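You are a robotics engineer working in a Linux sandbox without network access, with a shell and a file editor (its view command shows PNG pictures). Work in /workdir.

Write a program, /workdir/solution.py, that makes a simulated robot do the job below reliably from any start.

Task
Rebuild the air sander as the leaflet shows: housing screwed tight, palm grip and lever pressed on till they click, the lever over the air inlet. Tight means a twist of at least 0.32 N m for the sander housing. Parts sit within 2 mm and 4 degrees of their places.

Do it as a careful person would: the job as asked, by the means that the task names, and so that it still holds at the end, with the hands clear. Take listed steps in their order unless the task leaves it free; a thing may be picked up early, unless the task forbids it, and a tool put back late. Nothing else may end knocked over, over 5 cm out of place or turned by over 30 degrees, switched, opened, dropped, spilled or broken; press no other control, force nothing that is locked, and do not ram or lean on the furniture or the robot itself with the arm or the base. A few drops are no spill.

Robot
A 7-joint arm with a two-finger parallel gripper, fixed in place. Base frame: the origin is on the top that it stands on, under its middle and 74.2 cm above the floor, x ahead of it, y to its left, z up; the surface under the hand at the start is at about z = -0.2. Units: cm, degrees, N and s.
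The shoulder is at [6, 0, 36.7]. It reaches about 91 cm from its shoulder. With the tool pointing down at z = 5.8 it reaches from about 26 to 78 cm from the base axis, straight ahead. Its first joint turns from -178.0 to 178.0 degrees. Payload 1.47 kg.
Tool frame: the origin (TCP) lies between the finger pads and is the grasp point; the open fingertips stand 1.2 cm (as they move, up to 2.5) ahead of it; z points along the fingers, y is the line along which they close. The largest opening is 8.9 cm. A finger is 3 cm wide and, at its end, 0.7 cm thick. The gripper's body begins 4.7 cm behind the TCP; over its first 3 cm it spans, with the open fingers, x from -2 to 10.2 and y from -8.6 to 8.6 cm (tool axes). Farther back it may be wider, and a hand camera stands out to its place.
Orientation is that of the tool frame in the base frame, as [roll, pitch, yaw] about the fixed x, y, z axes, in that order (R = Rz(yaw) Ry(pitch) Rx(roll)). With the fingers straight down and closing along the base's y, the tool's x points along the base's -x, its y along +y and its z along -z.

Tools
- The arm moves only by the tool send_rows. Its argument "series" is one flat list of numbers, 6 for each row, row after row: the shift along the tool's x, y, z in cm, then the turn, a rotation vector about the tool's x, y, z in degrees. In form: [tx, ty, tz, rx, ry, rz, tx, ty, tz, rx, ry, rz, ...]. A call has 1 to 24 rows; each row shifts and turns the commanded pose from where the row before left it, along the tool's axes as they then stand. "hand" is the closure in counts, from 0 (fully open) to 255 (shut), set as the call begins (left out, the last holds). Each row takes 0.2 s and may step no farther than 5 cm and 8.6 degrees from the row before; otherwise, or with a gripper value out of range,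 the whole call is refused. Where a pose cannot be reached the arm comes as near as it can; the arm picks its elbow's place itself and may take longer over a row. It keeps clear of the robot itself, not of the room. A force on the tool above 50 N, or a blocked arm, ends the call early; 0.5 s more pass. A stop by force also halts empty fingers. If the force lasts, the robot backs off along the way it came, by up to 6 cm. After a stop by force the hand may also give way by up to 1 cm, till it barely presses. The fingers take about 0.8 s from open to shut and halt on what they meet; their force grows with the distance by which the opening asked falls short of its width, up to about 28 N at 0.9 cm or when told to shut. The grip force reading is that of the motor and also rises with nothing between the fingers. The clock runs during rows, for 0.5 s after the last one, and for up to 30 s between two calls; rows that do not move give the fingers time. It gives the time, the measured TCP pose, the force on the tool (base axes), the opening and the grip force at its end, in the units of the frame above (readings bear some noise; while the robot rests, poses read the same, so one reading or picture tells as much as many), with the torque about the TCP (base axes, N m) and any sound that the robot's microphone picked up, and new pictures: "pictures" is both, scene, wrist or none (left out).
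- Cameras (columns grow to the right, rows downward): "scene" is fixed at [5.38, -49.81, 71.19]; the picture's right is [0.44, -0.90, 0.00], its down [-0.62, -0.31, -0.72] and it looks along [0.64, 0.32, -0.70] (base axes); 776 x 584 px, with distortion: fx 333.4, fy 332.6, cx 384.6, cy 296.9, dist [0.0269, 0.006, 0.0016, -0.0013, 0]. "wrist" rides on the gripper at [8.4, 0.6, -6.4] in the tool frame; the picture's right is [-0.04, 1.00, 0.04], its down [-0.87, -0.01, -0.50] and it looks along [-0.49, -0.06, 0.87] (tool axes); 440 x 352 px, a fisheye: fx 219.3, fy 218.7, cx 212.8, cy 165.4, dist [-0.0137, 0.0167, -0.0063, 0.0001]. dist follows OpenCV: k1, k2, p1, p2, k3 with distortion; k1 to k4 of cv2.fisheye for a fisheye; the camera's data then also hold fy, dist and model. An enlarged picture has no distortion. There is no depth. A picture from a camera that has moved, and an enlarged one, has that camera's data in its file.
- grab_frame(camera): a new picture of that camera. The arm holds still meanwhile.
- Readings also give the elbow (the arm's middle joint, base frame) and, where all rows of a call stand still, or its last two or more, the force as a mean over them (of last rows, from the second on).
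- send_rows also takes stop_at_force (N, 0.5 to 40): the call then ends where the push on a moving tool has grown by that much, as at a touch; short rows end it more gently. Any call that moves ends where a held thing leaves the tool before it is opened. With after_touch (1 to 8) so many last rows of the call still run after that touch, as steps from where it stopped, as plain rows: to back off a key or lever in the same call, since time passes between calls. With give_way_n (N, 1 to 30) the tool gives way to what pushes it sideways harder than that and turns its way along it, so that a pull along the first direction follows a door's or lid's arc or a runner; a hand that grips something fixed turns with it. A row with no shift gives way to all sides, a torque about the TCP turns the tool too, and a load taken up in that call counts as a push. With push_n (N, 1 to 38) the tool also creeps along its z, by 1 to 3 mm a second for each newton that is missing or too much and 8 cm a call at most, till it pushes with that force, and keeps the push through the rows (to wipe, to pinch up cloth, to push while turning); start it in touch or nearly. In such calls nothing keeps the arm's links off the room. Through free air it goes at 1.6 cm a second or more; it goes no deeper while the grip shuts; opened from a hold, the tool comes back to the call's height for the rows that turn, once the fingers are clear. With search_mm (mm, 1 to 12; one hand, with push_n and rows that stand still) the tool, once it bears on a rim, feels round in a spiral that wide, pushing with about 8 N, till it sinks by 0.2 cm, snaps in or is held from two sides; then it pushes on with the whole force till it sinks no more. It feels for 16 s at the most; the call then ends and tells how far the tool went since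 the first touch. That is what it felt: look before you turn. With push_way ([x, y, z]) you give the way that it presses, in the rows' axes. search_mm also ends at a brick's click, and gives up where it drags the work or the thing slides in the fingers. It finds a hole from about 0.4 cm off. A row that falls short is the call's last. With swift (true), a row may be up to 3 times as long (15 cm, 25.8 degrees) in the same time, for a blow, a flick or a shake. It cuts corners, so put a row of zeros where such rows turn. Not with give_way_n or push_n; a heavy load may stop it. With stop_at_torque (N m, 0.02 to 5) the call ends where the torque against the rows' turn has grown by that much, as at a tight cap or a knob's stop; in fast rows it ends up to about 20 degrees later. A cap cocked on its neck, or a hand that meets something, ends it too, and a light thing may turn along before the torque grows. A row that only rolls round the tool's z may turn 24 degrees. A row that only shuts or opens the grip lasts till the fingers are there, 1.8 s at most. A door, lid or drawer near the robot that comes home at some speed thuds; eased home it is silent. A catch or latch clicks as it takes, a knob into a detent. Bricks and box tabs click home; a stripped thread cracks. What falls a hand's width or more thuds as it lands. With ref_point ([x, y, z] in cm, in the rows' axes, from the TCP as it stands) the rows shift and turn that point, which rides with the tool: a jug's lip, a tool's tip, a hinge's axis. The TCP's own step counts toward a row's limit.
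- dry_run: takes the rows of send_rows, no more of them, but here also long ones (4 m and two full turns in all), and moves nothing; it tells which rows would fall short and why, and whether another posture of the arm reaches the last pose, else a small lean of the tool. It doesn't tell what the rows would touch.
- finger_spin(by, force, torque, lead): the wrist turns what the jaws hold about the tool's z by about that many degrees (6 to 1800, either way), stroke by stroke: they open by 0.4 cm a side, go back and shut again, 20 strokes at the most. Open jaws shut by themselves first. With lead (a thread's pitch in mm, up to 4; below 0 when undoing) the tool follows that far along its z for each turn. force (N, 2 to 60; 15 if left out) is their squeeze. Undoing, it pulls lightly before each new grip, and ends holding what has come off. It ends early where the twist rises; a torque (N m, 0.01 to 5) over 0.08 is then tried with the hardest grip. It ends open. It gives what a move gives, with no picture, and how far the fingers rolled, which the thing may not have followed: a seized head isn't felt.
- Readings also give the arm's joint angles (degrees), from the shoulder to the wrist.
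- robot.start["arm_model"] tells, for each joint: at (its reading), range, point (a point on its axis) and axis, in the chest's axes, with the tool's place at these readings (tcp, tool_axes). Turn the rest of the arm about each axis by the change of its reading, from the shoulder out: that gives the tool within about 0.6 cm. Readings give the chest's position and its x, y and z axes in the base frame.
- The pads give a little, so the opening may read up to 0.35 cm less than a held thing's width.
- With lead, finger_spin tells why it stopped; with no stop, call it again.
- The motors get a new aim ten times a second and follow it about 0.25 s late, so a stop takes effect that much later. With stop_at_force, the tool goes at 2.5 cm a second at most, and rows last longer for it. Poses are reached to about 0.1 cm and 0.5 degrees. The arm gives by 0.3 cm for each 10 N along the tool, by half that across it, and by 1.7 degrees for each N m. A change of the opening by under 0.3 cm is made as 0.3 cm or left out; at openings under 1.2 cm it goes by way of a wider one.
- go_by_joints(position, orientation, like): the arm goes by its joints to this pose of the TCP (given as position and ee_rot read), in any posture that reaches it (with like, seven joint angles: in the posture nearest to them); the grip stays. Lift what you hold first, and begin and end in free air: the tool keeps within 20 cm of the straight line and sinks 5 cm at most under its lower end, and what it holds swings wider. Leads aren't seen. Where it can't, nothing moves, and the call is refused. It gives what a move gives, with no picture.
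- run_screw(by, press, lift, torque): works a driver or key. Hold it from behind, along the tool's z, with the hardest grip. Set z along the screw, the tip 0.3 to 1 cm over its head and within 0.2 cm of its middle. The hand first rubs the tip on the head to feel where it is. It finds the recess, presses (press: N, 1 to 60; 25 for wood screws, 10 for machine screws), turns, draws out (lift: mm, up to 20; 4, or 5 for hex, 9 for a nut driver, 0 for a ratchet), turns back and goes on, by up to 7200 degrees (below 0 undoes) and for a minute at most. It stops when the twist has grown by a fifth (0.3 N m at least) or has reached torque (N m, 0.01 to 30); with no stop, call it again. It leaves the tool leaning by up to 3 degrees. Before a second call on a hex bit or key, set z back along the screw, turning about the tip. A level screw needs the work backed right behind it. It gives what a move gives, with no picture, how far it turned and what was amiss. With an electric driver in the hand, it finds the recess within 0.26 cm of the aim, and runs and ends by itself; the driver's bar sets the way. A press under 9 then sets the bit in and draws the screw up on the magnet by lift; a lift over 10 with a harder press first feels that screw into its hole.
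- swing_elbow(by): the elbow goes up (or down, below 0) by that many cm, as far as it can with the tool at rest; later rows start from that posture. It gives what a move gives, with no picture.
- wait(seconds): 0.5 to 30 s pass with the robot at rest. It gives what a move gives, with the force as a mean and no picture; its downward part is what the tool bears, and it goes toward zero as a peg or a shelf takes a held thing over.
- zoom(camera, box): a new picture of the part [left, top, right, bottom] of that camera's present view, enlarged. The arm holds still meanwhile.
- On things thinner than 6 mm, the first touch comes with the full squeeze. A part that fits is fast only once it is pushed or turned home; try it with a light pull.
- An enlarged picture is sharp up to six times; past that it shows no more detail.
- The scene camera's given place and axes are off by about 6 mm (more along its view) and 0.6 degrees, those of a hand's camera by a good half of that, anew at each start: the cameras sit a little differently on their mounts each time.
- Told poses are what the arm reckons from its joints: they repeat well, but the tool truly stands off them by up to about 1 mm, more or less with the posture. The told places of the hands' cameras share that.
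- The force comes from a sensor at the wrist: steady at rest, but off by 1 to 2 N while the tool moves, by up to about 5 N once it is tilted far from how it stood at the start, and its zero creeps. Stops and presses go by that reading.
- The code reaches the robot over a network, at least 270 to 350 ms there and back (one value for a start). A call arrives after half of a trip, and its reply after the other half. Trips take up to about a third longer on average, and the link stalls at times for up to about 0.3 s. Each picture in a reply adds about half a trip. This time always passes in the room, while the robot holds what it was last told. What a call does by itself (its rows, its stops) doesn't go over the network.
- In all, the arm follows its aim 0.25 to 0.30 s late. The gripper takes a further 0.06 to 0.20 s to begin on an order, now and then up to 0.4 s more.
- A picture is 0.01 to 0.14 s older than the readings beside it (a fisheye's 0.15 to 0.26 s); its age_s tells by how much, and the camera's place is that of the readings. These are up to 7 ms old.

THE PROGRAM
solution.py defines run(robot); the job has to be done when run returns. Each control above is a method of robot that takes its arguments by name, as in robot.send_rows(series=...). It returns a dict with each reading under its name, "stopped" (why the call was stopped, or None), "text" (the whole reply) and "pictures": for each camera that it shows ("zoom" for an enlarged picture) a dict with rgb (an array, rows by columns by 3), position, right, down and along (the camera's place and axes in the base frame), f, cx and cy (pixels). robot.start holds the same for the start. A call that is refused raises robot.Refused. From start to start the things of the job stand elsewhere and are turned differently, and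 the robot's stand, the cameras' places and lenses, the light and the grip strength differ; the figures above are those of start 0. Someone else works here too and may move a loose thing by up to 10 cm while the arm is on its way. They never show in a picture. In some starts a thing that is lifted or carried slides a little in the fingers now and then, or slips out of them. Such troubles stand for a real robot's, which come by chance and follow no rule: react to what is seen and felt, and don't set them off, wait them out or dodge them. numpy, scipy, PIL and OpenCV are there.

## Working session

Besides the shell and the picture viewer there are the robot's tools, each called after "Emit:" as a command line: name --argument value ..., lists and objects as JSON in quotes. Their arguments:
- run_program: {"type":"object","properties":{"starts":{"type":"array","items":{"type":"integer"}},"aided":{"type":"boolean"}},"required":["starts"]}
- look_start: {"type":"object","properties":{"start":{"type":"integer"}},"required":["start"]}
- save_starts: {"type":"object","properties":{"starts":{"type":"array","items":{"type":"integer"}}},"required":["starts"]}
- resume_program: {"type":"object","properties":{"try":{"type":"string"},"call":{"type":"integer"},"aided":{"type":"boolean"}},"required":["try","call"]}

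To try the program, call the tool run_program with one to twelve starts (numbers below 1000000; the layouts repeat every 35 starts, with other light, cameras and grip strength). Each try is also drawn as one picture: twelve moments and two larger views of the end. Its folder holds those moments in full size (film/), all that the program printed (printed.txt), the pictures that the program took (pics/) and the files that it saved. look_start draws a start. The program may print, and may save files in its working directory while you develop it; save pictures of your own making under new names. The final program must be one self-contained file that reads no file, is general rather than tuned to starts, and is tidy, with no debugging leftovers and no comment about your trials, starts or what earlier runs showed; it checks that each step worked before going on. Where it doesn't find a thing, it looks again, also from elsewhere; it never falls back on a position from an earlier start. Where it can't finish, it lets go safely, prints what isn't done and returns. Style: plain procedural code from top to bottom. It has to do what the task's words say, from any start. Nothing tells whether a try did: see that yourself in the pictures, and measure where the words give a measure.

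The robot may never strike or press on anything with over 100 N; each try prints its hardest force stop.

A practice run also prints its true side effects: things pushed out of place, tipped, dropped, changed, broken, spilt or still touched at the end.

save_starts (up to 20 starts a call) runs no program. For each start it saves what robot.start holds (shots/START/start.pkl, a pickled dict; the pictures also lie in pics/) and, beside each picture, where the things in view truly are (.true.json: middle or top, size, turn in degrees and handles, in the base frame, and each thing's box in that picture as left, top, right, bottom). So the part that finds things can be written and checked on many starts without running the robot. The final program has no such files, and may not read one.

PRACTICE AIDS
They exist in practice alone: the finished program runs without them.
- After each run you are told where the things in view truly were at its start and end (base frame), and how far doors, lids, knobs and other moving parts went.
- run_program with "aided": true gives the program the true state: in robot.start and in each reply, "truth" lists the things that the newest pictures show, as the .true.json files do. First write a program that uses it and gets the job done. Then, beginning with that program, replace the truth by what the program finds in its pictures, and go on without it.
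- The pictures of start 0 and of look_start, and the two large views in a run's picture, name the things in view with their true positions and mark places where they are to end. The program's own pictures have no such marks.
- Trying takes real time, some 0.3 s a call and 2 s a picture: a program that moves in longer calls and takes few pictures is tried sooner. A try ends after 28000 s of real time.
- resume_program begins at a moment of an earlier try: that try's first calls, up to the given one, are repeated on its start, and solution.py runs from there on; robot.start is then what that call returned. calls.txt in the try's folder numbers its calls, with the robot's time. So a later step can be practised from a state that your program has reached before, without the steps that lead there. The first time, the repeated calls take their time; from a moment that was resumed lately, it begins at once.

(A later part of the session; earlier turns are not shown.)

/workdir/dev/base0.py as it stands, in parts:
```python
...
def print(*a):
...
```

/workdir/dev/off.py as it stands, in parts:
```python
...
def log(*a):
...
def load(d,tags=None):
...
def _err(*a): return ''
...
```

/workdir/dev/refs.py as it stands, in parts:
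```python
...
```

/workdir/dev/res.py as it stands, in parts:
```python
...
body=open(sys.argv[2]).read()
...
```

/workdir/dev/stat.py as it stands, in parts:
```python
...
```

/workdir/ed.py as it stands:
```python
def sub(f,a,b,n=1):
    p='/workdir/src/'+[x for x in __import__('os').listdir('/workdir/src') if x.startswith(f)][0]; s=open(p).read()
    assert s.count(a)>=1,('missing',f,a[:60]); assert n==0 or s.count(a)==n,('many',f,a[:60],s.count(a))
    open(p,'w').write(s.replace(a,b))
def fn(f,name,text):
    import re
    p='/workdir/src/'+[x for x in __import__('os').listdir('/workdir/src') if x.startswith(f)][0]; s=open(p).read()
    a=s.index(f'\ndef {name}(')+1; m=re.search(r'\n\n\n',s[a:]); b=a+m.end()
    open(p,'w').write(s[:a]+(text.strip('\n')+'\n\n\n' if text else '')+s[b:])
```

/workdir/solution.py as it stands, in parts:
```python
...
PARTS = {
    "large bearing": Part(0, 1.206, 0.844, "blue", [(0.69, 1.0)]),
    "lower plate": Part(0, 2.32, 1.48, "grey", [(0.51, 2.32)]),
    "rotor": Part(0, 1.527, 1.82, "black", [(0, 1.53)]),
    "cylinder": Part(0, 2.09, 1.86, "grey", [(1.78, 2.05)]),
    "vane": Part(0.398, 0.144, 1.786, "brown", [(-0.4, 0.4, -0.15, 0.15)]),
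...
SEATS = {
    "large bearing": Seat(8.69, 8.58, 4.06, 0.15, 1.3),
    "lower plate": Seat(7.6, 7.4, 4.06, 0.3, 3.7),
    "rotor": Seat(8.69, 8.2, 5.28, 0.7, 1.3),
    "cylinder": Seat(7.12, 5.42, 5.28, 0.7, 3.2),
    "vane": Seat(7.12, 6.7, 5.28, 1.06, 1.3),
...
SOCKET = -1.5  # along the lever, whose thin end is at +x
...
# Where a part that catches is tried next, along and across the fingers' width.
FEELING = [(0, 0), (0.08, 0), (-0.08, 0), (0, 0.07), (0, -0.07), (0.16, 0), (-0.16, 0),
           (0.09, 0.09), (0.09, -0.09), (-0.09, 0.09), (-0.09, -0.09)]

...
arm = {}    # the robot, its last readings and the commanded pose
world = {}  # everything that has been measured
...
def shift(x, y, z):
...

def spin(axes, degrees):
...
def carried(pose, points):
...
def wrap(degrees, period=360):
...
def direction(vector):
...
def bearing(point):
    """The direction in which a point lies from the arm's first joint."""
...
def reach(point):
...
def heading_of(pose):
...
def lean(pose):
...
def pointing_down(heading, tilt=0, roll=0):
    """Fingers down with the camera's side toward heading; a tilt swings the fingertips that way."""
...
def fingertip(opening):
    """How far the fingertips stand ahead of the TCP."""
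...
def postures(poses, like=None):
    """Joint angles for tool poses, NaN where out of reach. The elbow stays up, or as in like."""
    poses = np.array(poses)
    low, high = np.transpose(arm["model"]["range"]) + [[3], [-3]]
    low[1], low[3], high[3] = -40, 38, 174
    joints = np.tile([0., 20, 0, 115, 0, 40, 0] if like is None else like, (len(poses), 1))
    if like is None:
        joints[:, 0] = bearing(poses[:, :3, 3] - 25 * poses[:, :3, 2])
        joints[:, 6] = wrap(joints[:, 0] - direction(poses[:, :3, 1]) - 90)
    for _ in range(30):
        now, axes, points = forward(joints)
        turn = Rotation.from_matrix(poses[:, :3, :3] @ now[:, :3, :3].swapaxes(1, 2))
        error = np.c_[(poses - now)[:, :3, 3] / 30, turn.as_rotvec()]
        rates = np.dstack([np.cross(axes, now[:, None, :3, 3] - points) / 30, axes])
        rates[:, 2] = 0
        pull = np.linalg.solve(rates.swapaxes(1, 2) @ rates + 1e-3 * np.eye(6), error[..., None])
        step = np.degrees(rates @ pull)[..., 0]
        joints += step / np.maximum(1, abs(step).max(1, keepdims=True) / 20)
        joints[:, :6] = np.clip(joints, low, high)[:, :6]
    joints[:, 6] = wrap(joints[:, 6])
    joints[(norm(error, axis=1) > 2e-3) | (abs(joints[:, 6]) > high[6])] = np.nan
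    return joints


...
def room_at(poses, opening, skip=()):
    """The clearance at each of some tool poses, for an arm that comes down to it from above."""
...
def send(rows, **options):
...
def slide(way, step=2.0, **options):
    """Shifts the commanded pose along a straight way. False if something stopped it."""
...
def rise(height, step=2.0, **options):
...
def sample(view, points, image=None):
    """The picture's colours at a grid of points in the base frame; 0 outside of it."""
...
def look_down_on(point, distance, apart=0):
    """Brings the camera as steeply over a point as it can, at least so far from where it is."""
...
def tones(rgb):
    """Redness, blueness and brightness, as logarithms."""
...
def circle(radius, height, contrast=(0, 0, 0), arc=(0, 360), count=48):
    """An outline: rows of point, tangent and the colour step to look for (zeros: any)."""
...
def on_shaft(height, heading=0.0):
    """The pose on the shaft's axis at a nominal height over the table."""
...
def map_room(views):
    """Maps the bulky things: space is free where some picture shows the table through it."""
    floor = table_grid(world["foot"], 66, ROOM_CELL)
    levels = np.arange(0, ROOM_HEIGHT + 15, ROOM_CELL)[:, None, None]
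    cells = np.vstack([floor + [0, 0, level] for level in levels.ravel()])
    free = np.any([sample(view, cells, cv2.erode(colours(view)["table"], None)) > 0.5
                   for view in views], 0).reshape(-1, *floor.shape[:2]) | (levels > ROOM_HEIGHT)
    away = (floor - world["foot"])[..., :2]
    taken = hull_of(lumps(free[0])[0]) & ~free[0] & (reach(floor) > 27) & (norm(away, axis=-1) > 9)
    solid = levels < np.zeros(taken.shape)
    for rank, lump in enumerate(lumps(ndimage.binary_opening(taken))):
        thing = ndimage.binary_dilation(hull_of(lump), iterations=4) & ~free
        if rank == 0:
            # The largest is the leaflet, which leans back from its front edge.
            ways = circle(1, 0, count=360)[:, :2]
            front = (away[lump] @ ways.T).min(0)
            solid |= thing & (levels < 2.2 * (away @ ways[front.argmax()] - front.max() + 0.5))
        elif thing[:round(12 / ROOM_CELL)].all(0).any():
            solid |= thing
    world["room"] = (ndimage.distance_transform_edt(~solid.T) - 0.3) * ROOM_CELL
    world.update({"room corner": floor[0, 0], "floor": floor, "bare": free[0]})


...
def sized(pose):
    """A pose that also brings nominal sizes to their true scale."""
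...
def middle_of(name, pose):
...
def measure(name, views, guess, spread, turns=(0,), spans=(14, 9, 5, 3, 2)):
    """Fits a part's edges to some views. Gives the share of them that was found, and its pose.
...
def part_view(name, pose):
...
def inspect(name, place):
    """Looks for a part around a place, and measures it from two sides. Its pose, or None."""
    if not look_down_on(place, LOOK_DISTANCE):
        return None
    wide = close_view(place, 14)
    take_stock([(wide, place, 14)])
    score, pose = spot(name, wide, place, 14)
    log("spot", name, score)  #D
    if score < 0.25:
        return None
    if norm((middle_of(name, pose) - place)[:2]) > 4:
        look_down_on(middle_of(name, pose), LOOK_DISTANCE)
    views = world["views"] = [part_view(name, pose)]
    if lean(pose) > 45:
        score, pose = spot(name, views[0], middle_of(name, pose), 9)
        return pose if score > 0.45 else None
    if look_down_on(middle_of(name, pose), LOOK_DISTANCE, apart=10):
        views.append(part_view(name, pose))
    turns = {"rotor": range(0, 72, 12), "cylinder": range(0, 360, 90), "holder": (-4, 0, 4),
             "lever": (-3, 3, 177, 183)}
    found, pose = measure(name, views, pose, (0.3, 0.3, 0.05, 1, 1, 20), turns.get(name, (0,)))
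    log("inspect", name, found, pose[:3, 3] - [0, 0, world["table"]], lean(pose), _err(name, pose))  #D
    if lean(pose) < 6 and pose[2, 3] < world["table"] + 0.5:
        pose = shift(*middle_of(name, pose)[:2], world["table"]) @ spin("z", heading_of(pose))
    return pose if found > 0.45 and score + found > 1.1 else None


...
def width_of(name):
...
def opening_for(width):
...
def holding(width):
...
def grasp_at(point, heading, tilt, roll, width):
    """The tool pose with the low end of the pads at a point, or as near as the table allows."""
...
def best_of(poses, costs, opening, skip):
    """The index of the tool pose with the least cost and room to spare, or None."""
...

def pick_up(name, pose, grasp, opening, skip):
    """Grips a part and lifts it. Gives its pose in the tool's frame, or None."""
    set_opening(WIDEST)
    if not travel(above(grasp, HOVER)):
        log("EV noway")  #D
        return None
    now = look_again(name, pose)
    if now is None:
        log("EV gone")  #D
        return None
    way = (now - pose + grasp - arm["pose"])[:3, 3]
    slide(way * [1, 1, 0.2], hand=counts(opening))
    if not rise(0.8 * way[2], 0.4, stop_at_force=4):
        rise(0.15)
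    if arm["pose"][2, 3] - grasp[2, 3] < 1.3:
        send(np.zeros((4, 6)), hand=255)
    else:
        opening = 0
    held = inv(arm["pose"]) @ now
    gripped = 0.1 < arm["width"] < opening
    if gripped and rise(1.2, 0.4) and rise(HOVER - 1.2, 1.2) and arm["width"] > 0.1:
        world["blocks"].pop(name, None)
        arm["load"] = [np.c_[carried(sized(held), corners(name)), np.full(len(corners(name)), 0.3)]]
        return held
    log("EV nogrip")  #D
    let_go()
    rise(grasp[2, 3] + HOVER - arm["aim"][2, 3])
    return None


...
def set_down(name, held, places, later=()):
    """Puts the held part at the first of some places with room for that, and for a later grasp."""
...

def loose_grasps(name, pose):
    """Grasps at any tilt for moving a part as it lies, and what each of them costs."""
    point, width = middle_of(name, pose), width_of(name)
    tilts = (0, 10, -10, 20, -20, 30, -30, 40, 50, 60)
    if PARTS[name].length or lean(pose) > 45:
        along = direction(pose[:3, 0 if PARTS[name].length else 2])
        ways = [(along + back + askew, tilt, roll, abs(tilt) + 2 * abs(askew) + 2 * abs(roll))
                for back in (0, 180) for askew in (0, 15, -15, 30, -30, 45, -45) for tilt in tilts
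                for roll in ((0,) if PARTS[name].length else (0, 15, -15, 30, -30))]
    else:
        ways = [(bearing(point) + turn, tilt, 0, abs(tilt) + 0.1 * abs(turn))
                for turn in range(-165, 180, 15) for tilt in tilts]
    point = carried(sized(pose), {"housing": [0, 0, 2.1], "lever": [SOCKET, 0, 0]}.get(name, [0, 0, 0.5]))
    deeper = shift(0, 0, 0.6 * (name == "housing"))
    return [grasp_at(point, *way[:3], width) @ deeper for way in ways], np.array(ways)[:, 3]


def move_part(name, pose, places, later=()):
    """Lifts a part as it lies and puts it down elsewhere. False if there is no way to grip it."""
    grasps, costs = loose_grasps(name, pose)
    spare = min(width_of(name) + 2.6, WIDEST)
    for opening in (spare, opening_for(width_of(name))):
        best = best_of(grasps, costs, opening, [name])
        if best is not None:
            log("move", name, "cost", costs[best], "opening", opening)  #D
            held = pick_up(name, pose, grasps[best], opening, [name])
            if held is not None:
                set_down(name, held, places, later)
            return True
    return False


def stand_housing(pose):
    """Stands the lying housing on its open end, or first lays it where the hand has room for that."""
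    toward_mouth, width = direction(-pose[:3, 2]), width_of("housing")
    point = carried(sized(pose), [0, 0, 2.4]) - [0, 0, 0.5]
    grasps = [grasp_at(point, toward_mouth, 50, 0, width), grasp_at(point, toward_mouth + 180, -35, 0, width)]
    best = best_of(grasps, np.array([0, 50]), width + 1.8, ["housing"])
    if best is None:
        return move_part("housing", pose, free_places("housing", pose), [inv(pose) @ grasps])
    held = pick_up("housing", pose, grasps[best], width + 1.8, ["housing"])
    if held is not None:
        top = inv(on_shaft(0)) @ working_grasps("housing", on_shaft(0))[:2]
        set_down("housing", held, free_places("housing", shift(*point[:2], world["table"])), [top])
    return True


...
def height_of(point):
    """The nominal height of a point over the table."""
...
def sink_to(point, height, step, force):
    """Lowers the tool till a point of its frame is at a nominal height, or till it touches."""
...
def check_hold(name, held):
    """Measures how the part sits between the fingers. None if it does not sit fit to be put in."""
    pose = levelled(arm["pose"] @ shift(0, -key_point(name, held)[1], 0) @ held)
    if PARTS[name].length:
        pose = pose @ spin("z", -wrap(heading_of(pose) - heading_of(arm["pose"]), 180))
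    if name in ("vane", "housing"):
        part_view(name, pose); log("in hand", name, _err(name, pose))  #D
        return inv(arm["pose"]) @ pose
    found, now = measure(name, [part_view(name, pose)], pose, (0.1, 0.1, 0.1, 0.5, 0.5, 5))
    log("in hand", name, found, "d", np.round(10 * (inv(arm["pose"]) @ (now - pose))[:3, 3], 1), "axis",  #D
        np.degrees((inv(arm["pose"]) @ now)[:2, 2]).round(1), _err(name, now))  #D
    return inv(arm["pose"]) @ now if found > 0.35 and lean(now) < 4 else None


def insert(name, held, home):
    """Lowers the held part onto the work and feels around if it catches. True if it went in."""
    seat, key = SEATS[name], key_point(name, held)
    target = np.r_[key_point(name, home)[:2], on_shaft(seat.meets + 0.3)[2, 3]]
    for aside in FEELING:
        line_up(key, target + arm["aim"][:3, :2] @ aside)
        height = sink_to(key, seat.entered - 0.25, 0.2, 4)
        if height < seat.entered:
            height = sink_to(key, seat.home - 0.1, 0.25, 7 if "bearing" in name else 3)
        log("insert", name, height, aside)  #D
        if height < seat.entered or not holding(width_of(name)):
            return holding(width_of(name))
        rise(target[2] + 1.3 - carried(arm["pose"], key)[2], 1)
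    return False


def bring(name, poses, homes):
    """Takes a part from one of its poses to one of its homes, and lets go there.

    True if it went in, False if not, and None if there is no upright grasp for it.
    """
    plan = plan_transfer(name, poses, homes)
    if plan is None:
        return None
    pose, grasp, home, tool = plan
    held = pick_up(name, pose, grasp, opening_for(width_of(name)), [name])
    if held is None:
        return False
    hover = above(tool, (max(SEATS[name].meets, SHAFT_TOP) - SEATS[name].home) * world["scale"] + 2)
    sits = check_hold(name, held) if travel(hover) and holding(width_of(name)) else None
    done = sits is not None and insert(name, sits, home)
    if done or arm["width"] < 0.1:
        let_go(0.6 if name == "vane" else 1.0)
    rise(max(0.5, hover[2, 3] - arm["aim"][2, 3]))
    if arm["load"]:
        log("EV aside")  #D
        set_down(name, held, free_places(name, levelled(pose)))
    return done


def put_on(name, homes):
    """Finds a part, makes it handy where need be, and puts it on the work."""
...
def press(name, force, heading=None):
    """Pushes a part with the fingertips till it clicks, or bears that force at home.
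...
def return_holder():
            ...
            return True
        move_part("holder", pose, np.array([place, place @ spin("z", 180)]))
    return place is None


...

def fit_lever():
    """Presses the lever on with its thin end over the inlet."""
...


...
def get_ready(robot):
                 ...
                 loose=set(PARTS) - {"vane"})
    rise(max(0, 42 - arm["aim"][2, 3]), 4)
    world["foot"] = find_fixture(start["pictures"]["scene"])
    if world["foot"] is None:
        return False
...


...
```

View /workdir/runs/031_start214/film.png

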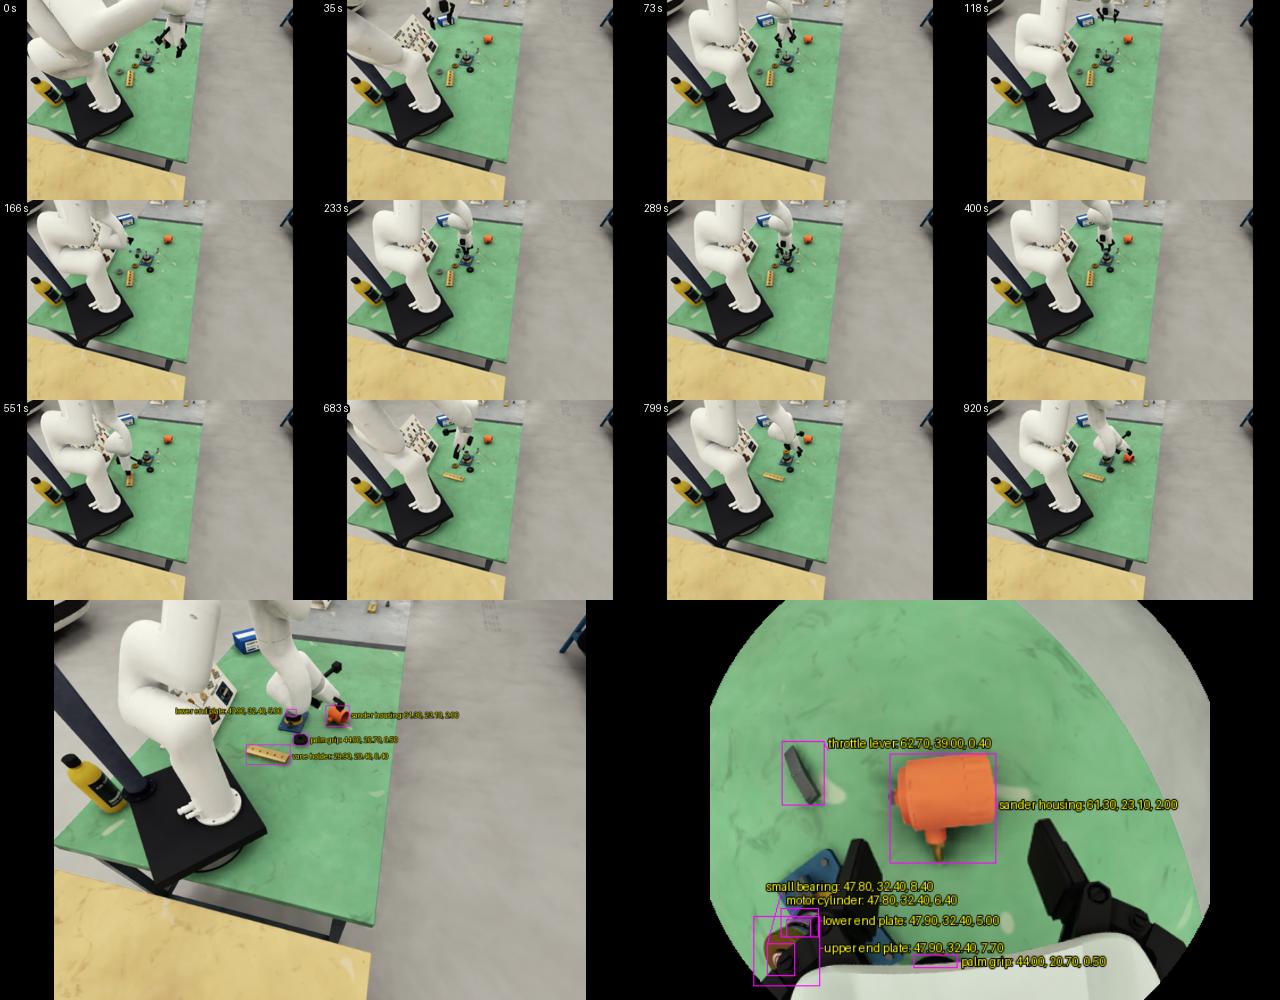

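```bash
cd /workdir
python3 - <<'E'
from ed import *
fn('p5','loose_grasps','''
def loose_grasps(name, pose):
    """Kinds of grasp for moving a part as it lies: their width, tool poses, and what each costs."""
    point = carried(sized(pose), {"housing": [0, 0, 2.1], "lever": [SOCKET, 0, 0]}.get(name, [0, 0, 0.5]))
    width, tilts = width_of(name), (0, 10, -10, 20, -20, 30, -30, 40, 45, 50, 60)
    along = direction(pose[:3, 0 if PARTS[name].length else 2])
    if PARTS[name].length or lean(pose) > 45:
        ways = [(along + back + askew, tilt, roll, abs(tilt) + 2 * abs(askew) + 2 * abs(roll))
                for back in (0, 180) for askew in (0, 15, -15, 30, -30, 45, -45) for tilt in tilts
                for roll in ((0,) if PARTS[name].length else (0, 15, -15, 30, -30))]
    else:
        ways = [(bearing(point) + turn, tilt, 0, abs(tilt) + 0.1 * abs(turn))
                for turn in range(-165, 180, 15) for tilt in tilts]
    deeper = shift(0, 0, 0.6 * (name == "housing"))
    yield width, np.array([grasp_at(point, *way[:3], width) @ deeper for way in ways]), np.array(ways)[:, 3]
    if name == "housing" and lean(pose) > 45:
        # End to end, with the fingertips short of the stud.
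        point, width = carried(sized(pose), [0, 0, 3.25]), 6.5 * world["scale"]
        ways = [(along + side + askew, tilt, 0, abs(tilt) + 2 * abs(askew))
                for side in (90, -90) for askew in (0, 10, -10) for tilt in tilts]
        short = shift(0, 0, -1.2 - fingertip(width))
        yield width, shift(*point) @ [pointing_down(*way[:3]) for way in ways] @ short, np.array(ways)[:, 3]
''')
fn('p5','move_part','''
def move_part(name, pose, places, later=()):
    """Lifts a part as it lies and puts it down elsewhere. False if there is no way to grip it."""
    for width, grasps, costs in loose_grasps(name, pose):
        costs += 70 * (room_at(places[0] @ inv(pose) @ grasps, opening_for(width), [name]) < 0.15)
        for opening in (opening_for(width + 1.4), opening_for(width)):
            best = best_of(grasps, costs, opening, [name])
            if best is not None:
                log("move", name, "cost", costs[best], "opening", opening)  #D
                held = pick_up(name, pose, grasps[best], opening)
                if held is not None:
                    set_down(name, held, places, later)
                return True
    return False
''')
sub('p5','def pick_up(name, pose, grasp, opening, skip):','def pick_up(name, pose, grasp, opening):')
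sub('p5','''width + 1.8, ["housing"])
    if held''','''width + 1.8)
    if held''')
sub('p6','opening_for(width_of(name)), [name])','opening_for(width_of(name)))')
sub('p0','''FEELING = [(0, 0), (0.08, 0), (-0.08, 0), (0, 0.07), (0, -0.07), (0.16, 0), (-0.16, 0),
           (0.09, 0.09), (0.09, -0.09), (-0.09, 0.09), (-0.09, -0.09)]''','''FEELING = [(0, 0), (0.09, 0), (-0.09, 0), (0, 0.08), (0, -0.08)]''')
sub('p6','''        height = sink_to(key, seat.entered - 0.25, 0.2, 4)
''','''        height = sink_to(key, seat.entered - 0.25, 0.2, 4)
        if height > seat.entered and holding(width_of(name)):
            send(np.zeros((2, 6)), push_n=8, search_mm=4)
            log("EV feel", round(height, 2))  #D
            height = height_of(carried(arm["pose"], key))
''')
sub('p6','''    if name in ("vane", "housing"):
        part_view(name, pose); log("in hand", name, _err(name, pose))  #D
        return inv(arm["pose"]) @ pose
    found, now = measure(name, [part_view(name, pose)], pose, (0.1, 0.1, 0.1, 0.5, 0.5, 5))
''','''    found, now = measure(name, [part_view(name, pose)], pose, (0.1, 0.1, 0.05, 0.5, 0.5, 10))
''')
sub('p6','''    return inv(arm["pose"]) @ now if found''','''    if name in ("vane", "housing"):
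        return inv(arm["pose"]) @ pose
    return inv(arm["pose"]) @ now if found''')
sub('p4','''"cylinder": range(0, 360, 90), "holder": (-4, 0, 4),
             "lever": (-3, 3, 177, 183)}
    found, pose = measure(name, views, pose, (0.3, 0.3, 0.05, 1, 1, 20), turns.get(name, (0,)))''','''"cylinder": range(0, 360, 45), "lever": (0, 180)}
    found, pose = measure(name, views, pose, (0.3, 0.3, 0.08, 1, 1, 30), turns.get(name, (0,)))''')
sub('p6','''        move_part("holder", pose, np.array([place, place @ spin("z", 180)]))''','''        move_part("holder", pose, np.array([shift(*place[:3, 3]) @ spin("z", heading_of(pose) - askew)]))''')
fn('p6','fit_lever','''
def inlet_heading():
    """The direction of the fitted housing's inlet, or None if it cannot be made out."""
    housing = on_shaft(SEATS["housing"].home)
    if not look_down_on(middle_of("housing", housing), 26):
        return None
    view = part_view("housing", housing)
    ring = carried(sized(housing), circle(3.4, 4.8, count=360)[None, :, :3])
    rough = ndimage.gaussian_filter1d(tones(sample(view, ring))[0][0], 9, mode="wrap").argmax()
    found, housing = measure("housing", [view], housing, (0.05, 0.05, 0.01, 0.1, 0.1, 5), [rough], (6, 4, 2))
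    log("inlet", found, rough, heading_of(housing), _err("housing", housing))  #D
    return heading_of(housing) if found > 0.35 else None


def fit_lever():
    """Presses the lever on with its thin end over the inlet."""
    inlet = inlet_heading()
    if inlet is None:
        return False
    if not put_on("lever", [on_shaft(SEATS["lever"].home, inlet) @ shift(-SOCKET * world["scale"], 0, 0)]):
        return False
    proud = press("lever", 37, bearing(world["foot"]) + wrap(inlet - bearing(world["foot"]), 180))
    log("RESULT lever", proud, arm["heard"])  #D
    return abs(proud) < 0.3
''')
sub('p6','''    rise(max(0, 42 - arm["aim"][2, 3]), 4)
''','''    rise(max(0, 42 - arm["aim"][2, 3]), 4)
    slide(carried(spin("z", bearing(arm["aim"][:3, 3])), [max(0, 42 - reach(arm["aim"][:3, 3])), 0, 0]), 4)
''')
sub('p3','''    world.update({"room corner": floor[0, 0], "floor": floor, "bare": free[0]})''','''    world.update(floor=floor, bare=free[0])''')
sub('p1','''    low[1], low[3], high[3] = -40, 38, 174''','''    high[0], low[1], low[3], high[3] = 112, -40, 38, 174''')
E
cat > dev/t29.py <<'E'
exec(open('dev/off.py').read())
for s in (211,213,216,217,220):
    v=load(f'027_start{s}',['lever'])[0]; look_down_on=lambda *a:True; part_view=lambda *a:v
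    print(inlet_heading(),[t['yaw'] for t in v['truth'] if 'hous' in t['name']])
E
python3 dev/t29.py; python3 build.py dev
```

```text
inlet 0.666 142 142.370 
142.37004340828088 [143.0]
inlet 0.674 144 143.990 
143.99022413880203 [144.0]
inlet 0.667 114 114.581 
114.5807220927611 [115.0]
inlet 0.750 281 -78.948 
-78.94779030729866 [-79.0]
inlet 0.639 85 85.634 
85.63362581143653 [86.0]
1492 lines
```

Emit:
run_program --starts '[221,222,223,224,225,226,227,228,229,230,231,232]' --aided true

```text
start 221: the program ran to its end; ended at 653 s after 399 calls; force stops 0; side effects: none; picture: runs/032_start221/film.png
truly, at the start (base frame, cm): large bearing middle [34.5, 38.0, -0.2], turned -74.0 degrees; lower end plate middle [28.2, 44.7, 0.1], turned 28.0 degrees; slotted rotor middle [34.7, 26.2, 0.3], turned 104.0 degrees; motor cylinder middle [35.1, 18.7, 0.3], turned 87.0 degrees; rotor vane middle [21.8, 22.1, 0.6], turned 142.0 degrees; rotor vane middle [23.6, 24.3, 0.6], turned -39.0 degrees; rotor vane middle [25.3, 26.4, 0.6], turned 142.0 degrees; rotor vane middle [27.1, 28.6, 0.6], turned -39.0 degrees; rotor vane middle [28.8, 30.8, 0.6], turned -39.0 degrees; upper end plate middle [55.8, 15.4, 0.0], turned 40.0 degrees; small bearing middle [59.1, 40.2, -0.2], turned -8.0 degrees; sander housing middle [45.8, 56.9, 1.4], turned 60.0 degrees; palm grip middle [44.9, 22.6, 0.0], turned 60.0 degrees; throttle lever middle [56.1, 44.2, -0.1], turned 58.0 degrees; vane holder middle [25.3, 26.4, -0.1], turned 51.0 degrees
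truly, at the end (base frame, cm): lower end plate middle [42.0, 33.4, 4.2], turned 5.0 degrees; slotted rotor middle [41.9, 33.4, 5.6], turned -66.0 degrees; motor cylinder middle [42.0, 33.5, 5.6], turned 95.0 degrees; rotor vane middle [41.1, 32.7, 5.6], turned 41.0 degrees; rotor vane middle [42.3, 32.4, 5.6], turned -67.0 degrees; rotor vane middle [41.0, 34.0, 5.6], turned -34.0 degrees; rotor vane middle [43.0, 33.5, 5.6], turned 5.0 degrees; rotor vane middle [33.2, 31.4, -0.5], turned -89.0 degrees; upper end plate middle [55.8, 15.4, 0.0], turned 40.0 degrees; small bearing middle [59.1, 40.2, -0.2], turned -8.0 degrees; sander housing middle [45.8, 56.9, 1.4], turned 60.0 degrees; palm grip middle [44.9, 22.6, 0.0], turned 60.0 degrees; throttle lever middle [56.1, 44.2, -0.1], turned 58.0 degrees; vane holder middle [25.3, 26.4, -0.1], turned 51.0 degrees
Not done: vanes, upper end plate, small bearing, housing, palm grip, lever, putting the vane holder back

start 222: the program ran to its end; ended at 2521 s after 1275 calls; force stops 0; side effects: none; picture: runs/032_start222/film.png
truly, at the start (base frame, cm): large bearing middle [55.5, 48.0, -0.5], turned -79.0 degrees; lower end plate middle [53.8, 20.4, -0.2], turned -96.0 degrees; slotted rotor middle [25.4, 3.7, 0.0], turned -127.0 degrees; motor cylinder middle [43.7, 41.3, 0.0], turned 119.0 degrees; upper end plate middle [58.6, 30.7, -0.3], turned -67.0 degrees; small bearing middle [48.8, 45.0, -0.5], turned 108.0 degrees; sander housing middle [47.8, 11.6, 1.2], turned -80.0 degrees; palm grip middle [79.7, 30.8, -0.3], turned -155.0 degrees; throttle lever middle [65.3, 42.3, -0.4], turned 29.0 degrees; leaflet middle [25.3, 47.0, 11.5], turned 42.0 degrees; vane holder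 middle [22.1, 18.8, -0.4], turned 78.0 degrees; tool oil bottle middle [-17.5, 27.2, 10.6], turned 10.0 degrees
truly, at the end (base frame, cm): sander housing middle [45.0, 26.0, 6.5], turned -123.0 degrees; palm grip middle [45.9, 27.4, 9.1], turned -145.0 degrees; throttle lever middle [45.0, 26.1, 10.3], turned -123.0 degrees; leaflet middle [25.3, 47.0, 11.5], turned 42.0 degrees; vane holder middle [22.1, 18.8, -0.4], turned -102.0 degrees
The sander is rebuilt.

start 223: the program ran to its end; ended at 1337 s after 775 calls; force stops 0; side effects: none; picture: runs/032_start223/film.png
truly, at the start (base frame, cm): large bearing middle [30.2, 37.6, 0.0], turned -53.0 degrees; lower end plate middle [42.3, 28.2, 0.3], turned -138.0 degrees; slotted rotor middle [56.4, 64.0, 0.5], turned 146.0 degrees; motor cylinder middle [47.8, 44.2, 0.5], turned 64.0 degrees; upper end plate middle [53.5, 52.0, 0.2], turned 116.0 degrees; small bearing middle [23.0, 49.4, 0.0], turned 57.0 degrees; sander housing middle [31.0, 65.2, 1.6], turned -161.0 degrees; palm grip middle [41.9, 17.2, 0.2], turned 59.0 degrees; throttle lever middle [36.4, 37.9, 0.1], turned -107.0 degrees
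truly, at the end (base frame, cm): sander housing middle [34.6, 47.1, 6.7], turned -92.0 degrees; palm grip middle [34.6, 48.8, 9.3], turned 84.0 degrees; throttle lever middle [34.6, 47.3, 10.4], turned -92.0 degrees; vane holder middle [12.0, 45.1, 0.1], turned 74.0 degrees; leaflet middle [7.3, 69.2, 13.8], turned 52.0 degrees
The sander is rebuilt.

start 224: the program ran to its end; ended at 684 s after 400 calls; force stops 0; side effects: none; picture: runs/032_start224/film.png
truly, at the start (base frame, cm): large bearing middle [52.1, 46.9, 0.2], turned 91.0 degrees; lower end plate middle [13.2, 42.5, 0.6], turned -179.0 degrees; slotted rotor middle [28.2, 56.9, 0.7], turned -141.0 degrees; motor cylinder middle [44.7, 54.6, 0.7], turned -79.0 degrees; rotor vane middle [13.9, 23.0, 1.1], turned -23.0 degrees; rotor vane middle [15.0, 25.5, 1.1], turned -23.0 degrees; rotor vane middle [16.1, 28.1, 1.1], turned -25.0 degrees; rotor vane middle [17.2, 30.7, 1.1], turned -30.0 degrees; rotor vane middle [18.3, 33.3, 1.1], turned 161.0 degrees; upper end plate middle [52.1, 67.6, 0.4], turned -164.0 degrees; small bearing middle [25.6, 15.8, 0.2], turned -45.0 degrees; sander housing middle [41.2, 23.9, 1.8], turned -142.0 degrees; palm grip middle [20.1, 11.1, 0.4], turned 56.0 degrees; throttle lever middle [50.0, 38.5, 0.3], turned 107.0 degrees; vane holder middle [16.1, 28.1, 0.3], turned 67.0 degrees
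truly, at the end (base frame, cm): lower end plate middle [33.3, 43.6, 4.7], turned 158.0 degrees; slotted rotor middle [33.3, 43.5, 6.0], turned -123.0 degrees; motor cylinder middle [33.3, 43.6, 6.1], turned -84.0 degrees; upper end plate middle [52.1, 67.6, 0.4], turned -164.0 degrees; small bearing middle [25.6, 15.8, 0.2], turned -45.0 degrees; sander housing middle [41.2, 23.9, 1.8], turned -142.0 degrees; palm grip middle [20.1, 11.1, 0.4], turned 56.0 degrees; throttle lever middle [50.0, 38.5, 0.3], turned 107.0 degrees; vane holder middle [16.1, 28.1, 0.3], turned 67.0 degrees
Not done: vanes, upper end plate, small bearing, housing, palm grip, lever, putting the vane holder back

start 225: the program ran to its end; ended at 1262 s after 746 calls; force stops 0; side effects: none; picture: runs/032_start225/film.png
truly, at the start (base frame, cm): large bearing middle [38.5, 24.7, 0.4], turned -99.0 degrees; lower end plate middle [49.0, 15.1, 0.7], turned -54.0 degrees; slotted rotor middle [75.1, 21.8, 0.9], turned 137.0 degrees; motor cylinder middle [48.8, 45.8, 0.9], turned -28.0 degrees; upper end plate middle [63.1, 32.9, 0.6], turned -102.0 degrees; small bearing middle [42.2, 19.8, 0.4], turned 138.0 degrees; sander housing middle [40.8, 52.8, 2.0], turned 129.0 degrees; palm grip middle [30.2, 40.8, 0.6], turned -179.0 degrees; throttle lever middle [58.6, 58.6, 0.4], turned 53.0 degrees; vane holder middle [30.6, 14.8, 0.5], turned 81.0 degrees
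truly, at the end (base frame, cm): sander housing middle [45.1, 34.4, 7.2], turned 134.0 degrees; palm grip middle [46.2, 33.2, 9.8], turned 160.0 degrees; throttle lever middle [45.2, 34.3, 10.9], turned 134.0 degrees; vane holder middle [30.6, 14.8, 0.5], turned 81.0 degrees
The sander is rebuilt.

start 226: the program ran to its end; ended at 1191 s after 700 calls; force stops 0; side effects: none; picture: runs/032_start226/film.png
truly, at the start (base frame, cm): large bearing middle [27.8, 35.4, -0.4], turned -55.0 degrees; lower end plate middle [38.9, 9.3, -0.1], turned -174.0 degrees; slotted rotor middle [31.6, 8.2, 0.1], turned -141.0 degrees; motor cylinder middle [17.2, 36.6, 0.1], turned -47.0 degrees; upper end plate middle [49.4, 21.0, -0.3], turned 161.0 degrees; small bearing middle [34.8, 51.4, -0.4], turned 148.0 degrees; sander housing middle [40.3, 25.7, 1.3], turned 82.0 degrees; palm grip middle [43.5, 52.9, -0.3], turned 120.0 degrees; throttle lever middle [50.3, 38.4, -0.4], turned 74.0 degrees; leaflet middle [11.9, 56.3, 11.7], turned 45.0 degrees; vane holder middle [26.1, 15.2, -0.4], turned 38.0 degrees
truly, at the end (base frame, cm): sander housing middle [38.9, 33.7, 6.6], turned -5.0 degrees; palm grip middle [37.2, 33.8, 9.3], turned 119.0 degrees; throttle lever middle [50.3, 38.4, -0.4], turned 74.0 degrees; vane holder middle [34.2, 9.8, -0.3], turned 106.0 degrees; leaflet middle [11.9, 56.3, 11.7], turned 45.0 degrees
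Not done: lever, putting the vane holder back

start 227: the program ran to its end; ended at 914 s after 501 calls; force stops 0; side effects: none; picture: runs/032_start227/film.png
truly, at the start (base frame, cm): large bearing middle [34.0, 21.0, 0.4], turned 173.0 degrees; lower end plate middle [58.1, 52.4, 0.7], turned 49.0 degrees; slotted rotor middle [36.6, 44.1, 0.9], turned 150.0 degrees; motor cylinder middle [39.0, 24.2, 0.9], turned -96.0 degrees; upper end plate middle [55.1, 21.2, 0.5], turned 163.0 degrees; small bearing middle [52.0, 39.8, 0.4], turned 44.0 degrees; sander housing middle [20.3, 11.0, 2.0], turned -127.0 degrees; palm grip middle [42.6, 49.8, 0.5], turned -146.0 degrees; throttle lever middle [50.2, 8.8, 0.4], turned -86.0 degrees
truly, at the end (base frame, cm): lower end plate middle [48.9, 30.4, 4.9], turned 124.0 degrees; slotted rotor middle [48.9, 30.4, 6.3], turned 84.0 degrees; motor cylinder middle [48.9, 30.4, 6.3], turned 135.0 degrees; rotor vane middle [49.0, 31.6, 6.3], turned 84.0 degrees; rotor vane middle [30.9, 39.4, 0.8], turned 38.0 degrees; rotor vane middle [49.5, 29.4, 6.3], turned -54.0 degrees; rotor vane middle [47.6, 31.0, 6.3], turned 160.0 degrees; rotor vane middle [48.0, 29.4, 6.3], turned -127.0 degrees; upper end plate middle [55.1, 21.2, 0.5], turned 163.0 degrees; small bearing middle [52.0, 39.8, 0.4], turned 44.0 degrees; sander housing middle [20.3, 11.0, 2.0], turned -127.0 degrees; palm grip middle [42.6, 49.8, 0.5], turned -146.0 degrees; throttle lever middle [50.2, 8.8, 0.4], turned -86.0 degrees; vane holder middle [36.9, 42.5, 0.4], turned -52.0 degrees; leaflet middle [66.5, 5.6, 13.1], turned -126.0 degrees
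Not done: vanes, upper end plate, small bearing, housing, palm grip, lever, putting the vane holder back

start 228: the program ran to its end; ended at 1368 s after 791 calls; force stops 1, the hardest at 50 N; side effects: none; picture: runs/032_start228/film.png
truly, at the start (base frame, cm): large bearing middle [54.4, 16.7, -0.3], turned 142.0 degrees; lower end plate middle [30.4, 40.8, 0.1], turned 43.0 degrees; slotted rotor middle [51.5, 27.2, 0.3], turned 135.0 degrees; motor cylinder middle [26.6, 53.2, 0.3], turned 53.0 degrees; upper end plate middle [34.4, 10.1, -0.1], turned 109.0 degrees; small bearing middle [52.0, 39.4, -0.3], turned 97.0 degrees; sander housing middle [49.8, 61.6, 1.5], turned 42.0 degrees; palm grip middle [40.1, 48.5, -0.1], turned 18.0 degrees; throttle lever middle [59.9, 51.2, -0.2], turned 54.0 degrees; leaflet middle [12.0, 60.5, 11.7], turned 43.0 degrees; tool oil bottle middle [-17.2, 35.2, 10.8], turned 86.0 degrees; vane holder middle [16.7, 29.2, -0.2], turned 97.0 degrees
truly, at the end (base frame, cm): sander housing middle [43.4, 37.5, 7.1], turned -34.0 degrees; palm grip middle [41.9, 38.5, 10.0], turned -25.0 degrees; throttle lever middle [43.3, 37.6, 11.2], turned -34.0 degrees; vane holder middle [16.6, 29.2, -0.2], turned 96.0 degrees
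The sander is rebuilt.

start 229: the program ran to its end; ended at 1365 s after 791 calls; force stops 0; side effects: none; picture: runs/032_start229/film.png
truly, at the start (base frame, cm): large bearing middle [56.4, 28.5, 0.1], turned -16.0 degrees; lower end plate middle [51.1, 21.1, 0.5], turned 84.0 degrees; slotted rotor middle [16.3, 29.8, 0.6], turned -62.0 degrees; motor cylinder middle [33.7, 33.2, 0.7], turned -93.0 degrees; upper end plate middle [24.2, 22.8, 0.3], turned 134.0 degrees; small bearing middle [27.5, 38.8, 0.1], turned 86.0 degrees; sander housing middle [51.8, 45.1, 1.9], turned 63.0 degrees; palm grip middle [72.6, 45.7, 0.3], turned -57.0 degrees; throttle lever middle [61.9, 49.6, 0.2], turned 37.0 degrees; leaflet middle [19.3, 56.8, 12.5], turned 32.0 degrees; vane holder middle [27.2, 12.2, 0.2], turned 12.0 degrees; tool oil bottle middle [-18.5, 31.7, 10.0], turned 25.0 degrees
truly, at the end (base frame, cm): sander housing middle [44.5, 29.3, 7.4], turned -68.0 degrees; palm grip middle [43.9, 31.0, 10.2], turned -44.0 degrees; throttle lever middle [44.5, 29.5, 11.4], turned -68.0 degrees; vane holder middle [27.2, 12.2, 0.2], turned 11.0 degrees
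The sander is rebuilt.

start 230: the program ran to its end; ended at 1418 s after 816 calls; force stops 0; side effects: none; picture: runs/032_start230/film.png
truly, at the start (base frame, cm): large bearing middle [55.8, 39.5, -0.3], turned -160.0 degrees; lower end plate middle [52.5, 24.4, 0.0], turned -115.0 degrees; slotted rotor middle [26.3, 10.9, 0.2], turned -160.0 degrees; motor cylinder middle [63.4, 37.3, 0.2], turned 46.0 degrees; rotor vane middle [17.8, 20.5, 0.6], turned -36.0 degrees; rotor vane middle [19.5, 22.9, 0.6], turned -36.0 degrees; rotor vane middle [21.2, 25.2, 0.6], turned -36.0 degrees; rotor vane middle [22.9, 27.5, 0.6], turned 137.0 degrees; rotor vane middle [24.7, 29.9, 0.6], turned -36.0 degrees; upper end plate middle [57.1, 12.2, -0.1], turned -121.0 degrees; small bearing middle [65.5, 51.6, -0.3], turned -90.0 degrees; sander housing middle [41.7, 46.2, 1.4], turned -90.0 degrees; palm grip middle [39.7, 16.0, -0.1], turned -64.0 degrees; throttle lever middle [58.2, 51.2, -0.2], turned 7.0 degrees; leaflet middle [12.0, 43.2, 13.4], turned 45.0 degrees; vane holder middle [21.2, 25.2, -0.2], turned 54.0 degrees
truly, at the end (base frame, cm): sander housing middle [41.7, 32.6, 6.7], turned 65.0 degrees; palm grip middle [41.0, 31.1, 9.4], turned -42.0 degrees; throttle lever middle [41.7, 32.5, 10.6], turned 64.0 degrees; vane holder middle [21.2, 25.2, -0.2], turned 54.0 degrees; leaflet middle [12.0, 43.2, 13.4], turned 45.0 degrees
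The sander is rebuilt.

start 231: the program ran to its end; ended at 1329 s after 806 calls; force stops 0; side effects: none; picture: runs/032_start231/film.png
truly, at the start (base frame, cm): large bearing middle [46.8, 48.2, 0.1], turned -6.0 degrees; lower end plate middle [25.9, 26.8, 0.5], turned 9.0 degrees; slotted rotor middle [67.8, 44.1, 0.7], turned 27.0 degrees; motor cylinder middle [58.2, 41.1, 0.7], turned -129.0 degrees; upper end plate middle [43.1, 2.0, 0.3], turned 13.0 degrees; small bearing middle [33.9, 31.3, 0.1], turned -61.0 degrees; sander housing middle [59.3, 9.2, 1.9], turned -72.0 degrees; palm grip middle [34.8, 10.8, 0.3], turned 152.0 degrees; throttle lever middle [23.0, 8.6, 0.2], turned -135.0 degrees; vane holder middle [69.4, 28.9, 0.2], turned -99.0 degrees
truly, at the end (base frame, cm): sander housing middle [47.8, 21.5, 7.5], turned 36.0 degrees; palm grip middle [46.4, 20.5, 10.3], turned -162.0 degrees; throttle lever middle [44.6, 10.5, 0.2], turned 155.0 degrees; vane holder middle [61.4, 26.5, 0.2], turned -54.0 degrees
Not done: lever, putting the vane holder back

start 232: the program ran to its end; ended at 1374 s after 813 calls; force stops 0; side effects: none; picture: runs/032_start232/film.png
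truly, at the start (base frame, cm): large bearing middle [29.5, 47.8, 0.3], turned -74.0 degrees; lower end plate middle [56.7, 46.0, 0.6], turned 36.0 degrees; slotted rotor middle [9.0, 24.5, 0.8], turned 116.0 degrees; motor cylinder middle [29.2, 21.9, 0.8], turned 126.0 degrees; upper end plate middle [52.4, 32.8, 0.5], turned -13.0 degrees; small bearing middle [31.9, 26.1, 0.3], turned 166.0 degrees; sander housing middle [43.0, 69.2, 1.9], turned -92.0 degrees; palm grip middle [42.8, 52.6, 0.5], turned -166.0 degrees; throttle lever middle [51.6, 57.2, 0.3], turned 1.0 degrees; vane holder middle [22.5, 34.4, 0.4], turned 60.0 degrees; leaflet middle [10.4, 64.7, 13.9], turned 48.0 degrees; tool oil bottle middle [-24.1, 32.7, 10.6], turned 80.0 degrees
truly, at the end (base frame, cm): sander housing middle [34.4, 43.5, 7.2], turned -116.0 degrees; palm grip middle [35.2, 45.0, 9.9], turned -149.0 degrees; throttle lever middle [34.5, 43.6, 11.1], turned -116.0 degrees; vane holder middle [22.5, 34.4, 0.4], turned 60.0 degrees; leaflet middle [10.4, 64.7, 13.9], turned 48.0 degrees
The sander is rebuilt.
```

```bash
cd /workdir && python3 dev/sum.py 032 | sed -E 's/( s){3,}/ s*/g'; python3 dev/stat.py 032 | grep -E "^hand|^insp"; python3 dev/refs.py 032 60
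```

```text
221 L11 Not done: vanes |LB i =0.01|LEP i =0.02|R i =0.00|C i =-0.01|V i i i i SLIP#383
222 L12 The sander is rebuilt. |LB i =-0.03|LEP i =0.01|R mv17 SLIP#191 SLIP#211 feel 8.730 i feel 8.700+ feel 8.700+ feel 8.670+ feel 8.660+ aside feel 8.690 i feel 8.450+ feel 8.450+ feel 8.440+ feel 8.440+ aside feel 8.760 i feel 8.740+ feel 8.740+ feel 8.740+ feel 8.700+ aside feel 8.720 i feel 8.730+ feel 8.710+ feel 8.710+ =-0.57 s* REF#458 REF#460 REF#462 s* gone aside feel 8.770 i feel 8.700+ feel 8.670+ feel 8.520+ SLIP#613 feel 8.280+ SLIP#615 aside mv0 gone s i =-0.01|C i =-0.04|V feel 6.990 i i feel 7.010 i mv50 i i|UEP i =-0.03|SB i =0.01|H i =-0.02 0.450|PG mv30 i SLIP#1129 =-0.07  snap|L s* mv10 gone mv20 i =-0.02  snap|PTVHB mv0
223 L13 The sander is rebuilt. |LB i =-0.01|LEP i =-0.01|R mv40 i =-0.02|C i =-0.01|V i i feel 7.010 i i i|UEP i =-0.01|SB i SLIP#502 =0.04|H mv0 i =0.01 0.490|PG i =-0.00  snap|L s* mv30 nogrip i =-0.01  snap|PTVHB
224 L14 Not done: vanes |LB i =-0.00|LEP i =0.04|R i =-0.00|C i =-0.01|V noway noway noway noway noway noway noway noway noway noway noway noway noway noway noway noway
225 L15 The sander is rebuilt. |LB i =-0.01|LEP i =0.02|R mv10 i =0.01|C gone i =-0.03|V i i i i i|UEP i =0.02|SB i SLIP#508 =0.06|H mv0 i =0.03 0.450|PG i =-0.01  snap|L mv20 feel 10.790 i =-0.01  snap|PTVHB
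226 L16 Not done: lever |LB i =-0.06|LEP i =-0.01|R i =-0.03|C i =-0.04|V feel 7.040 i i i mv0 i i|UEP i =-0.03|SB i SLIP#491 =-0.00|H i =-0.04 0.450|PG i SLIP#636 =-0.04  snap|L noway noway noway noway noway noway noway noway
227 L17 Not done: vanes |LB i =0.02|LEP mv10 i =0.04|R i =0.00|C i =0.00|V feel 7.030 i feel 7.010+ feel 6.970+ feel 6.980+ feel 7.040 i i mv10 feel 7.070 i feel 6.970+ feel 6.970+ feel 6.940+ feel 6.880+ aside i
228 L18 The sander is rebuilt. |LB i =-0.01|LEP i =0.00|R i =-0.01|C i =-0.01|V i i i i mv0 i|UEP i =-0.02|SB i F50#493 =0.01|H mv30 i =-0.00 0.490|PG mv23 i =0.01  snap|L mv10 feel 10.830 i =-0.02  snap|PTVHB mv0
229 L19 The sander is rebuilt. |LB i =-0.02|LEP SLIP#151 aside i =0.02|R i =-0.01|C i =-0.01|V i i i mv0 i i|UEP i =-0.03|SB i =0.01|H i =-0.01 0.490|PG mv30 i =-0.01  snap|L mv10 feel 10.840 i =-0.01  snap|PTVHB mv0
230 L20 The sander is rebuilt. |LB i =0.00|LEP i =0.03|R mv10 i =-0.02|C i =-0.01|V i i i i mv0 i|UEP i =-0.01|SB mv30 i SLIP#529 =0.04|H mv0 i =-0.01 0.450|PG gone i SLIP#715 =-0.01  snap|L mv10 feel 10.830 i =-0.03|PTVHB mv0
231 L21 Not done: lever |LB i =-0.03|LEP i =0.01|R mv20 feel 8.530 i =-0.02|C i =-0.01|V i feel 6.990 i feel 7.060 i SLIP#363 nogrip i mv0 i|UEP i =-0.03|SB i =0.01|H REF#555 REF#558 i =-0.02 0.490|PG i =-0.05  snap|L mv10 SLIP#741 mv135 SLIP#763 nogrip mv40 noway mv40 noway mv40 noway mv40 noway mv40 noway
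232 L22 The sander is rebuilt. |LB mv40 i =-0.06|LEP i =-0.00|R mv30 i =-0.02|C i =-0.02|V i feel 7.050 i i i i|UEP i =-0.04|SB i =-0.02|H mv60 i =-0.00 0.480|PG mv13 i =-0.00  snap|L mv10 gone mv0 i =-0.02  snap|PTVHB
hand cylinder      12 med [71.7 -0.1  0.   0.1  0.1  0. ] min [62.4 -0.9 -1.3 -0.4 -0.3 -0.2] max [77.9  0.5  0.6  0.5  0.4  0.2]
hand housing       9 med [50.8 -0.2  0.  -0.4 -0.3  0. ] min [39.  -1.5 -0.9 -0.5 -0.6 -0.5] max [58.6  0.3  0.6 -0.2  0.1  0.2]
hand large bearing 12 med [99.9  0.1  0.  -0.1 -0.1 -0.1] min [94.8 -0.6 -0.7 -0.4 -0.2 -0.2] max [100.    0.4   1.    0.2   0.1   0.1]
hand lever         7 med [69.5  0.   0.   0.   0.1 -0.1] min [53.1 -0.7 -0.4 -0.3 -0.3 -0.2] max [77.   0.1  0.2  0.1  0.2  0.1]
hand lower plate   12 med [81.1 -0.1  0.1  0.   0.2  0. ] min [68.5 -0.9 -0.5 -0.5 -0.3 -0.2] max [86.4  0.7  0.3  0.3  0.5  0.1]
hand palm grip     9 med [98.7 -0.1  0.   0.2 -0.1  0. ] min [97.3 -0.6 -0.4 -0.4 -0.3 -0.1] max [99.8  0.2  0.3  0.5  0.2  0. ]
hand rotor         17 med [77.5 -0.1  0.1  0.  -0.2  0. ] min [55.9 -0.5 -0.3 -0.3 -0.6 -0.4] max [89.2  1.9  0.6  0.5  0.3  0.2]
hand small bearing 9 med [99.9 -0.1  0.   0.1 -0.1  0. ] min [89.5 -0.3 -0.4 -0.1 -0.4 -0.2] max [100.    0.7   0.5   0.3   0.1   0.2]
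hand upper plate   9 med [94.7 -0.3  0.3 -0.3  0.2  0. ] min [79.7 -0.7 -0.  -0.4  0.1 -0.3] max [98.2  0.7  0.9  0.4  0.4  0.3]
hand vane          54 med [76.3 -0.4  0.1 -0.1  0.  -0.1] min [30.4 -1.1 -0.7 -0.2 -0.4 -0.3] max [88.7  1.1  0.7  0.3  0.2  0.3]
insp cylinder      13 med [95.5 -0.1  0.2] min [74.6 -0.8  0. ] max [97.6  0.2  0.5]
insp holder        89 med [92.1 -0.1  0.3] min [75.5 -1.   0. ] max [100.    0.3   1.2]
insp housing       9 med [90.1  0.1  0.2] min [85.4 -0.1  0.1] max [92.1  0.3  0.5]
insp large bearing 13 med [99.8 -0.1  0.2] min [99.7 -0.5  0. ] max [100.    0.3   0.3]
insp lever         39 med [99.2 -0.1  0.3] min [ 8.3 -1.8  0. ] max [99.9  0.5  0.5]
insp lower plate   14 med [92.2 -0.5  0.2] min [66.6 -1.6  0. ] max [96.6  0.   0.4]
insp palm grip     14 med [86.  -0.1  0.2] min [74.9 -0.8  0. ] max [93.2  0.2  0.4]
insp rotor         26 med [88.3 -0.1  0.2] min [59.5 -0.9  0.1] max [96.6  0.7  0.8]
insp small bearing 10 med [99.9 -0.1  0.1] min [99.8 -1.4  0. ] max [100.    0.4   0.2]
insp upper plate   9 med [88.5  0.   0.2] min [81.7 -0.6  0.1] max [97.5  0.9  0.8]
222 #458 [ 31 -19 35][-41 -36 -1 146 7 65 -60] -> [ 22 -20 36][180 -18 54][ -66 -39 0 145 16 83 -123] it found no way there; nothing moved
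231 #555 [62 0 19][ 9 22 1 138 32 -24 18] -> [58 0 17][-149 3 -101][ 13 19 0 133 79 -10 33] "
231 #558 [58 0 17][ 14 18 0 134 74 -10 39] -> [57 11 19][-180 40 -157][ 17 15 0 127 127 5 48] "
```

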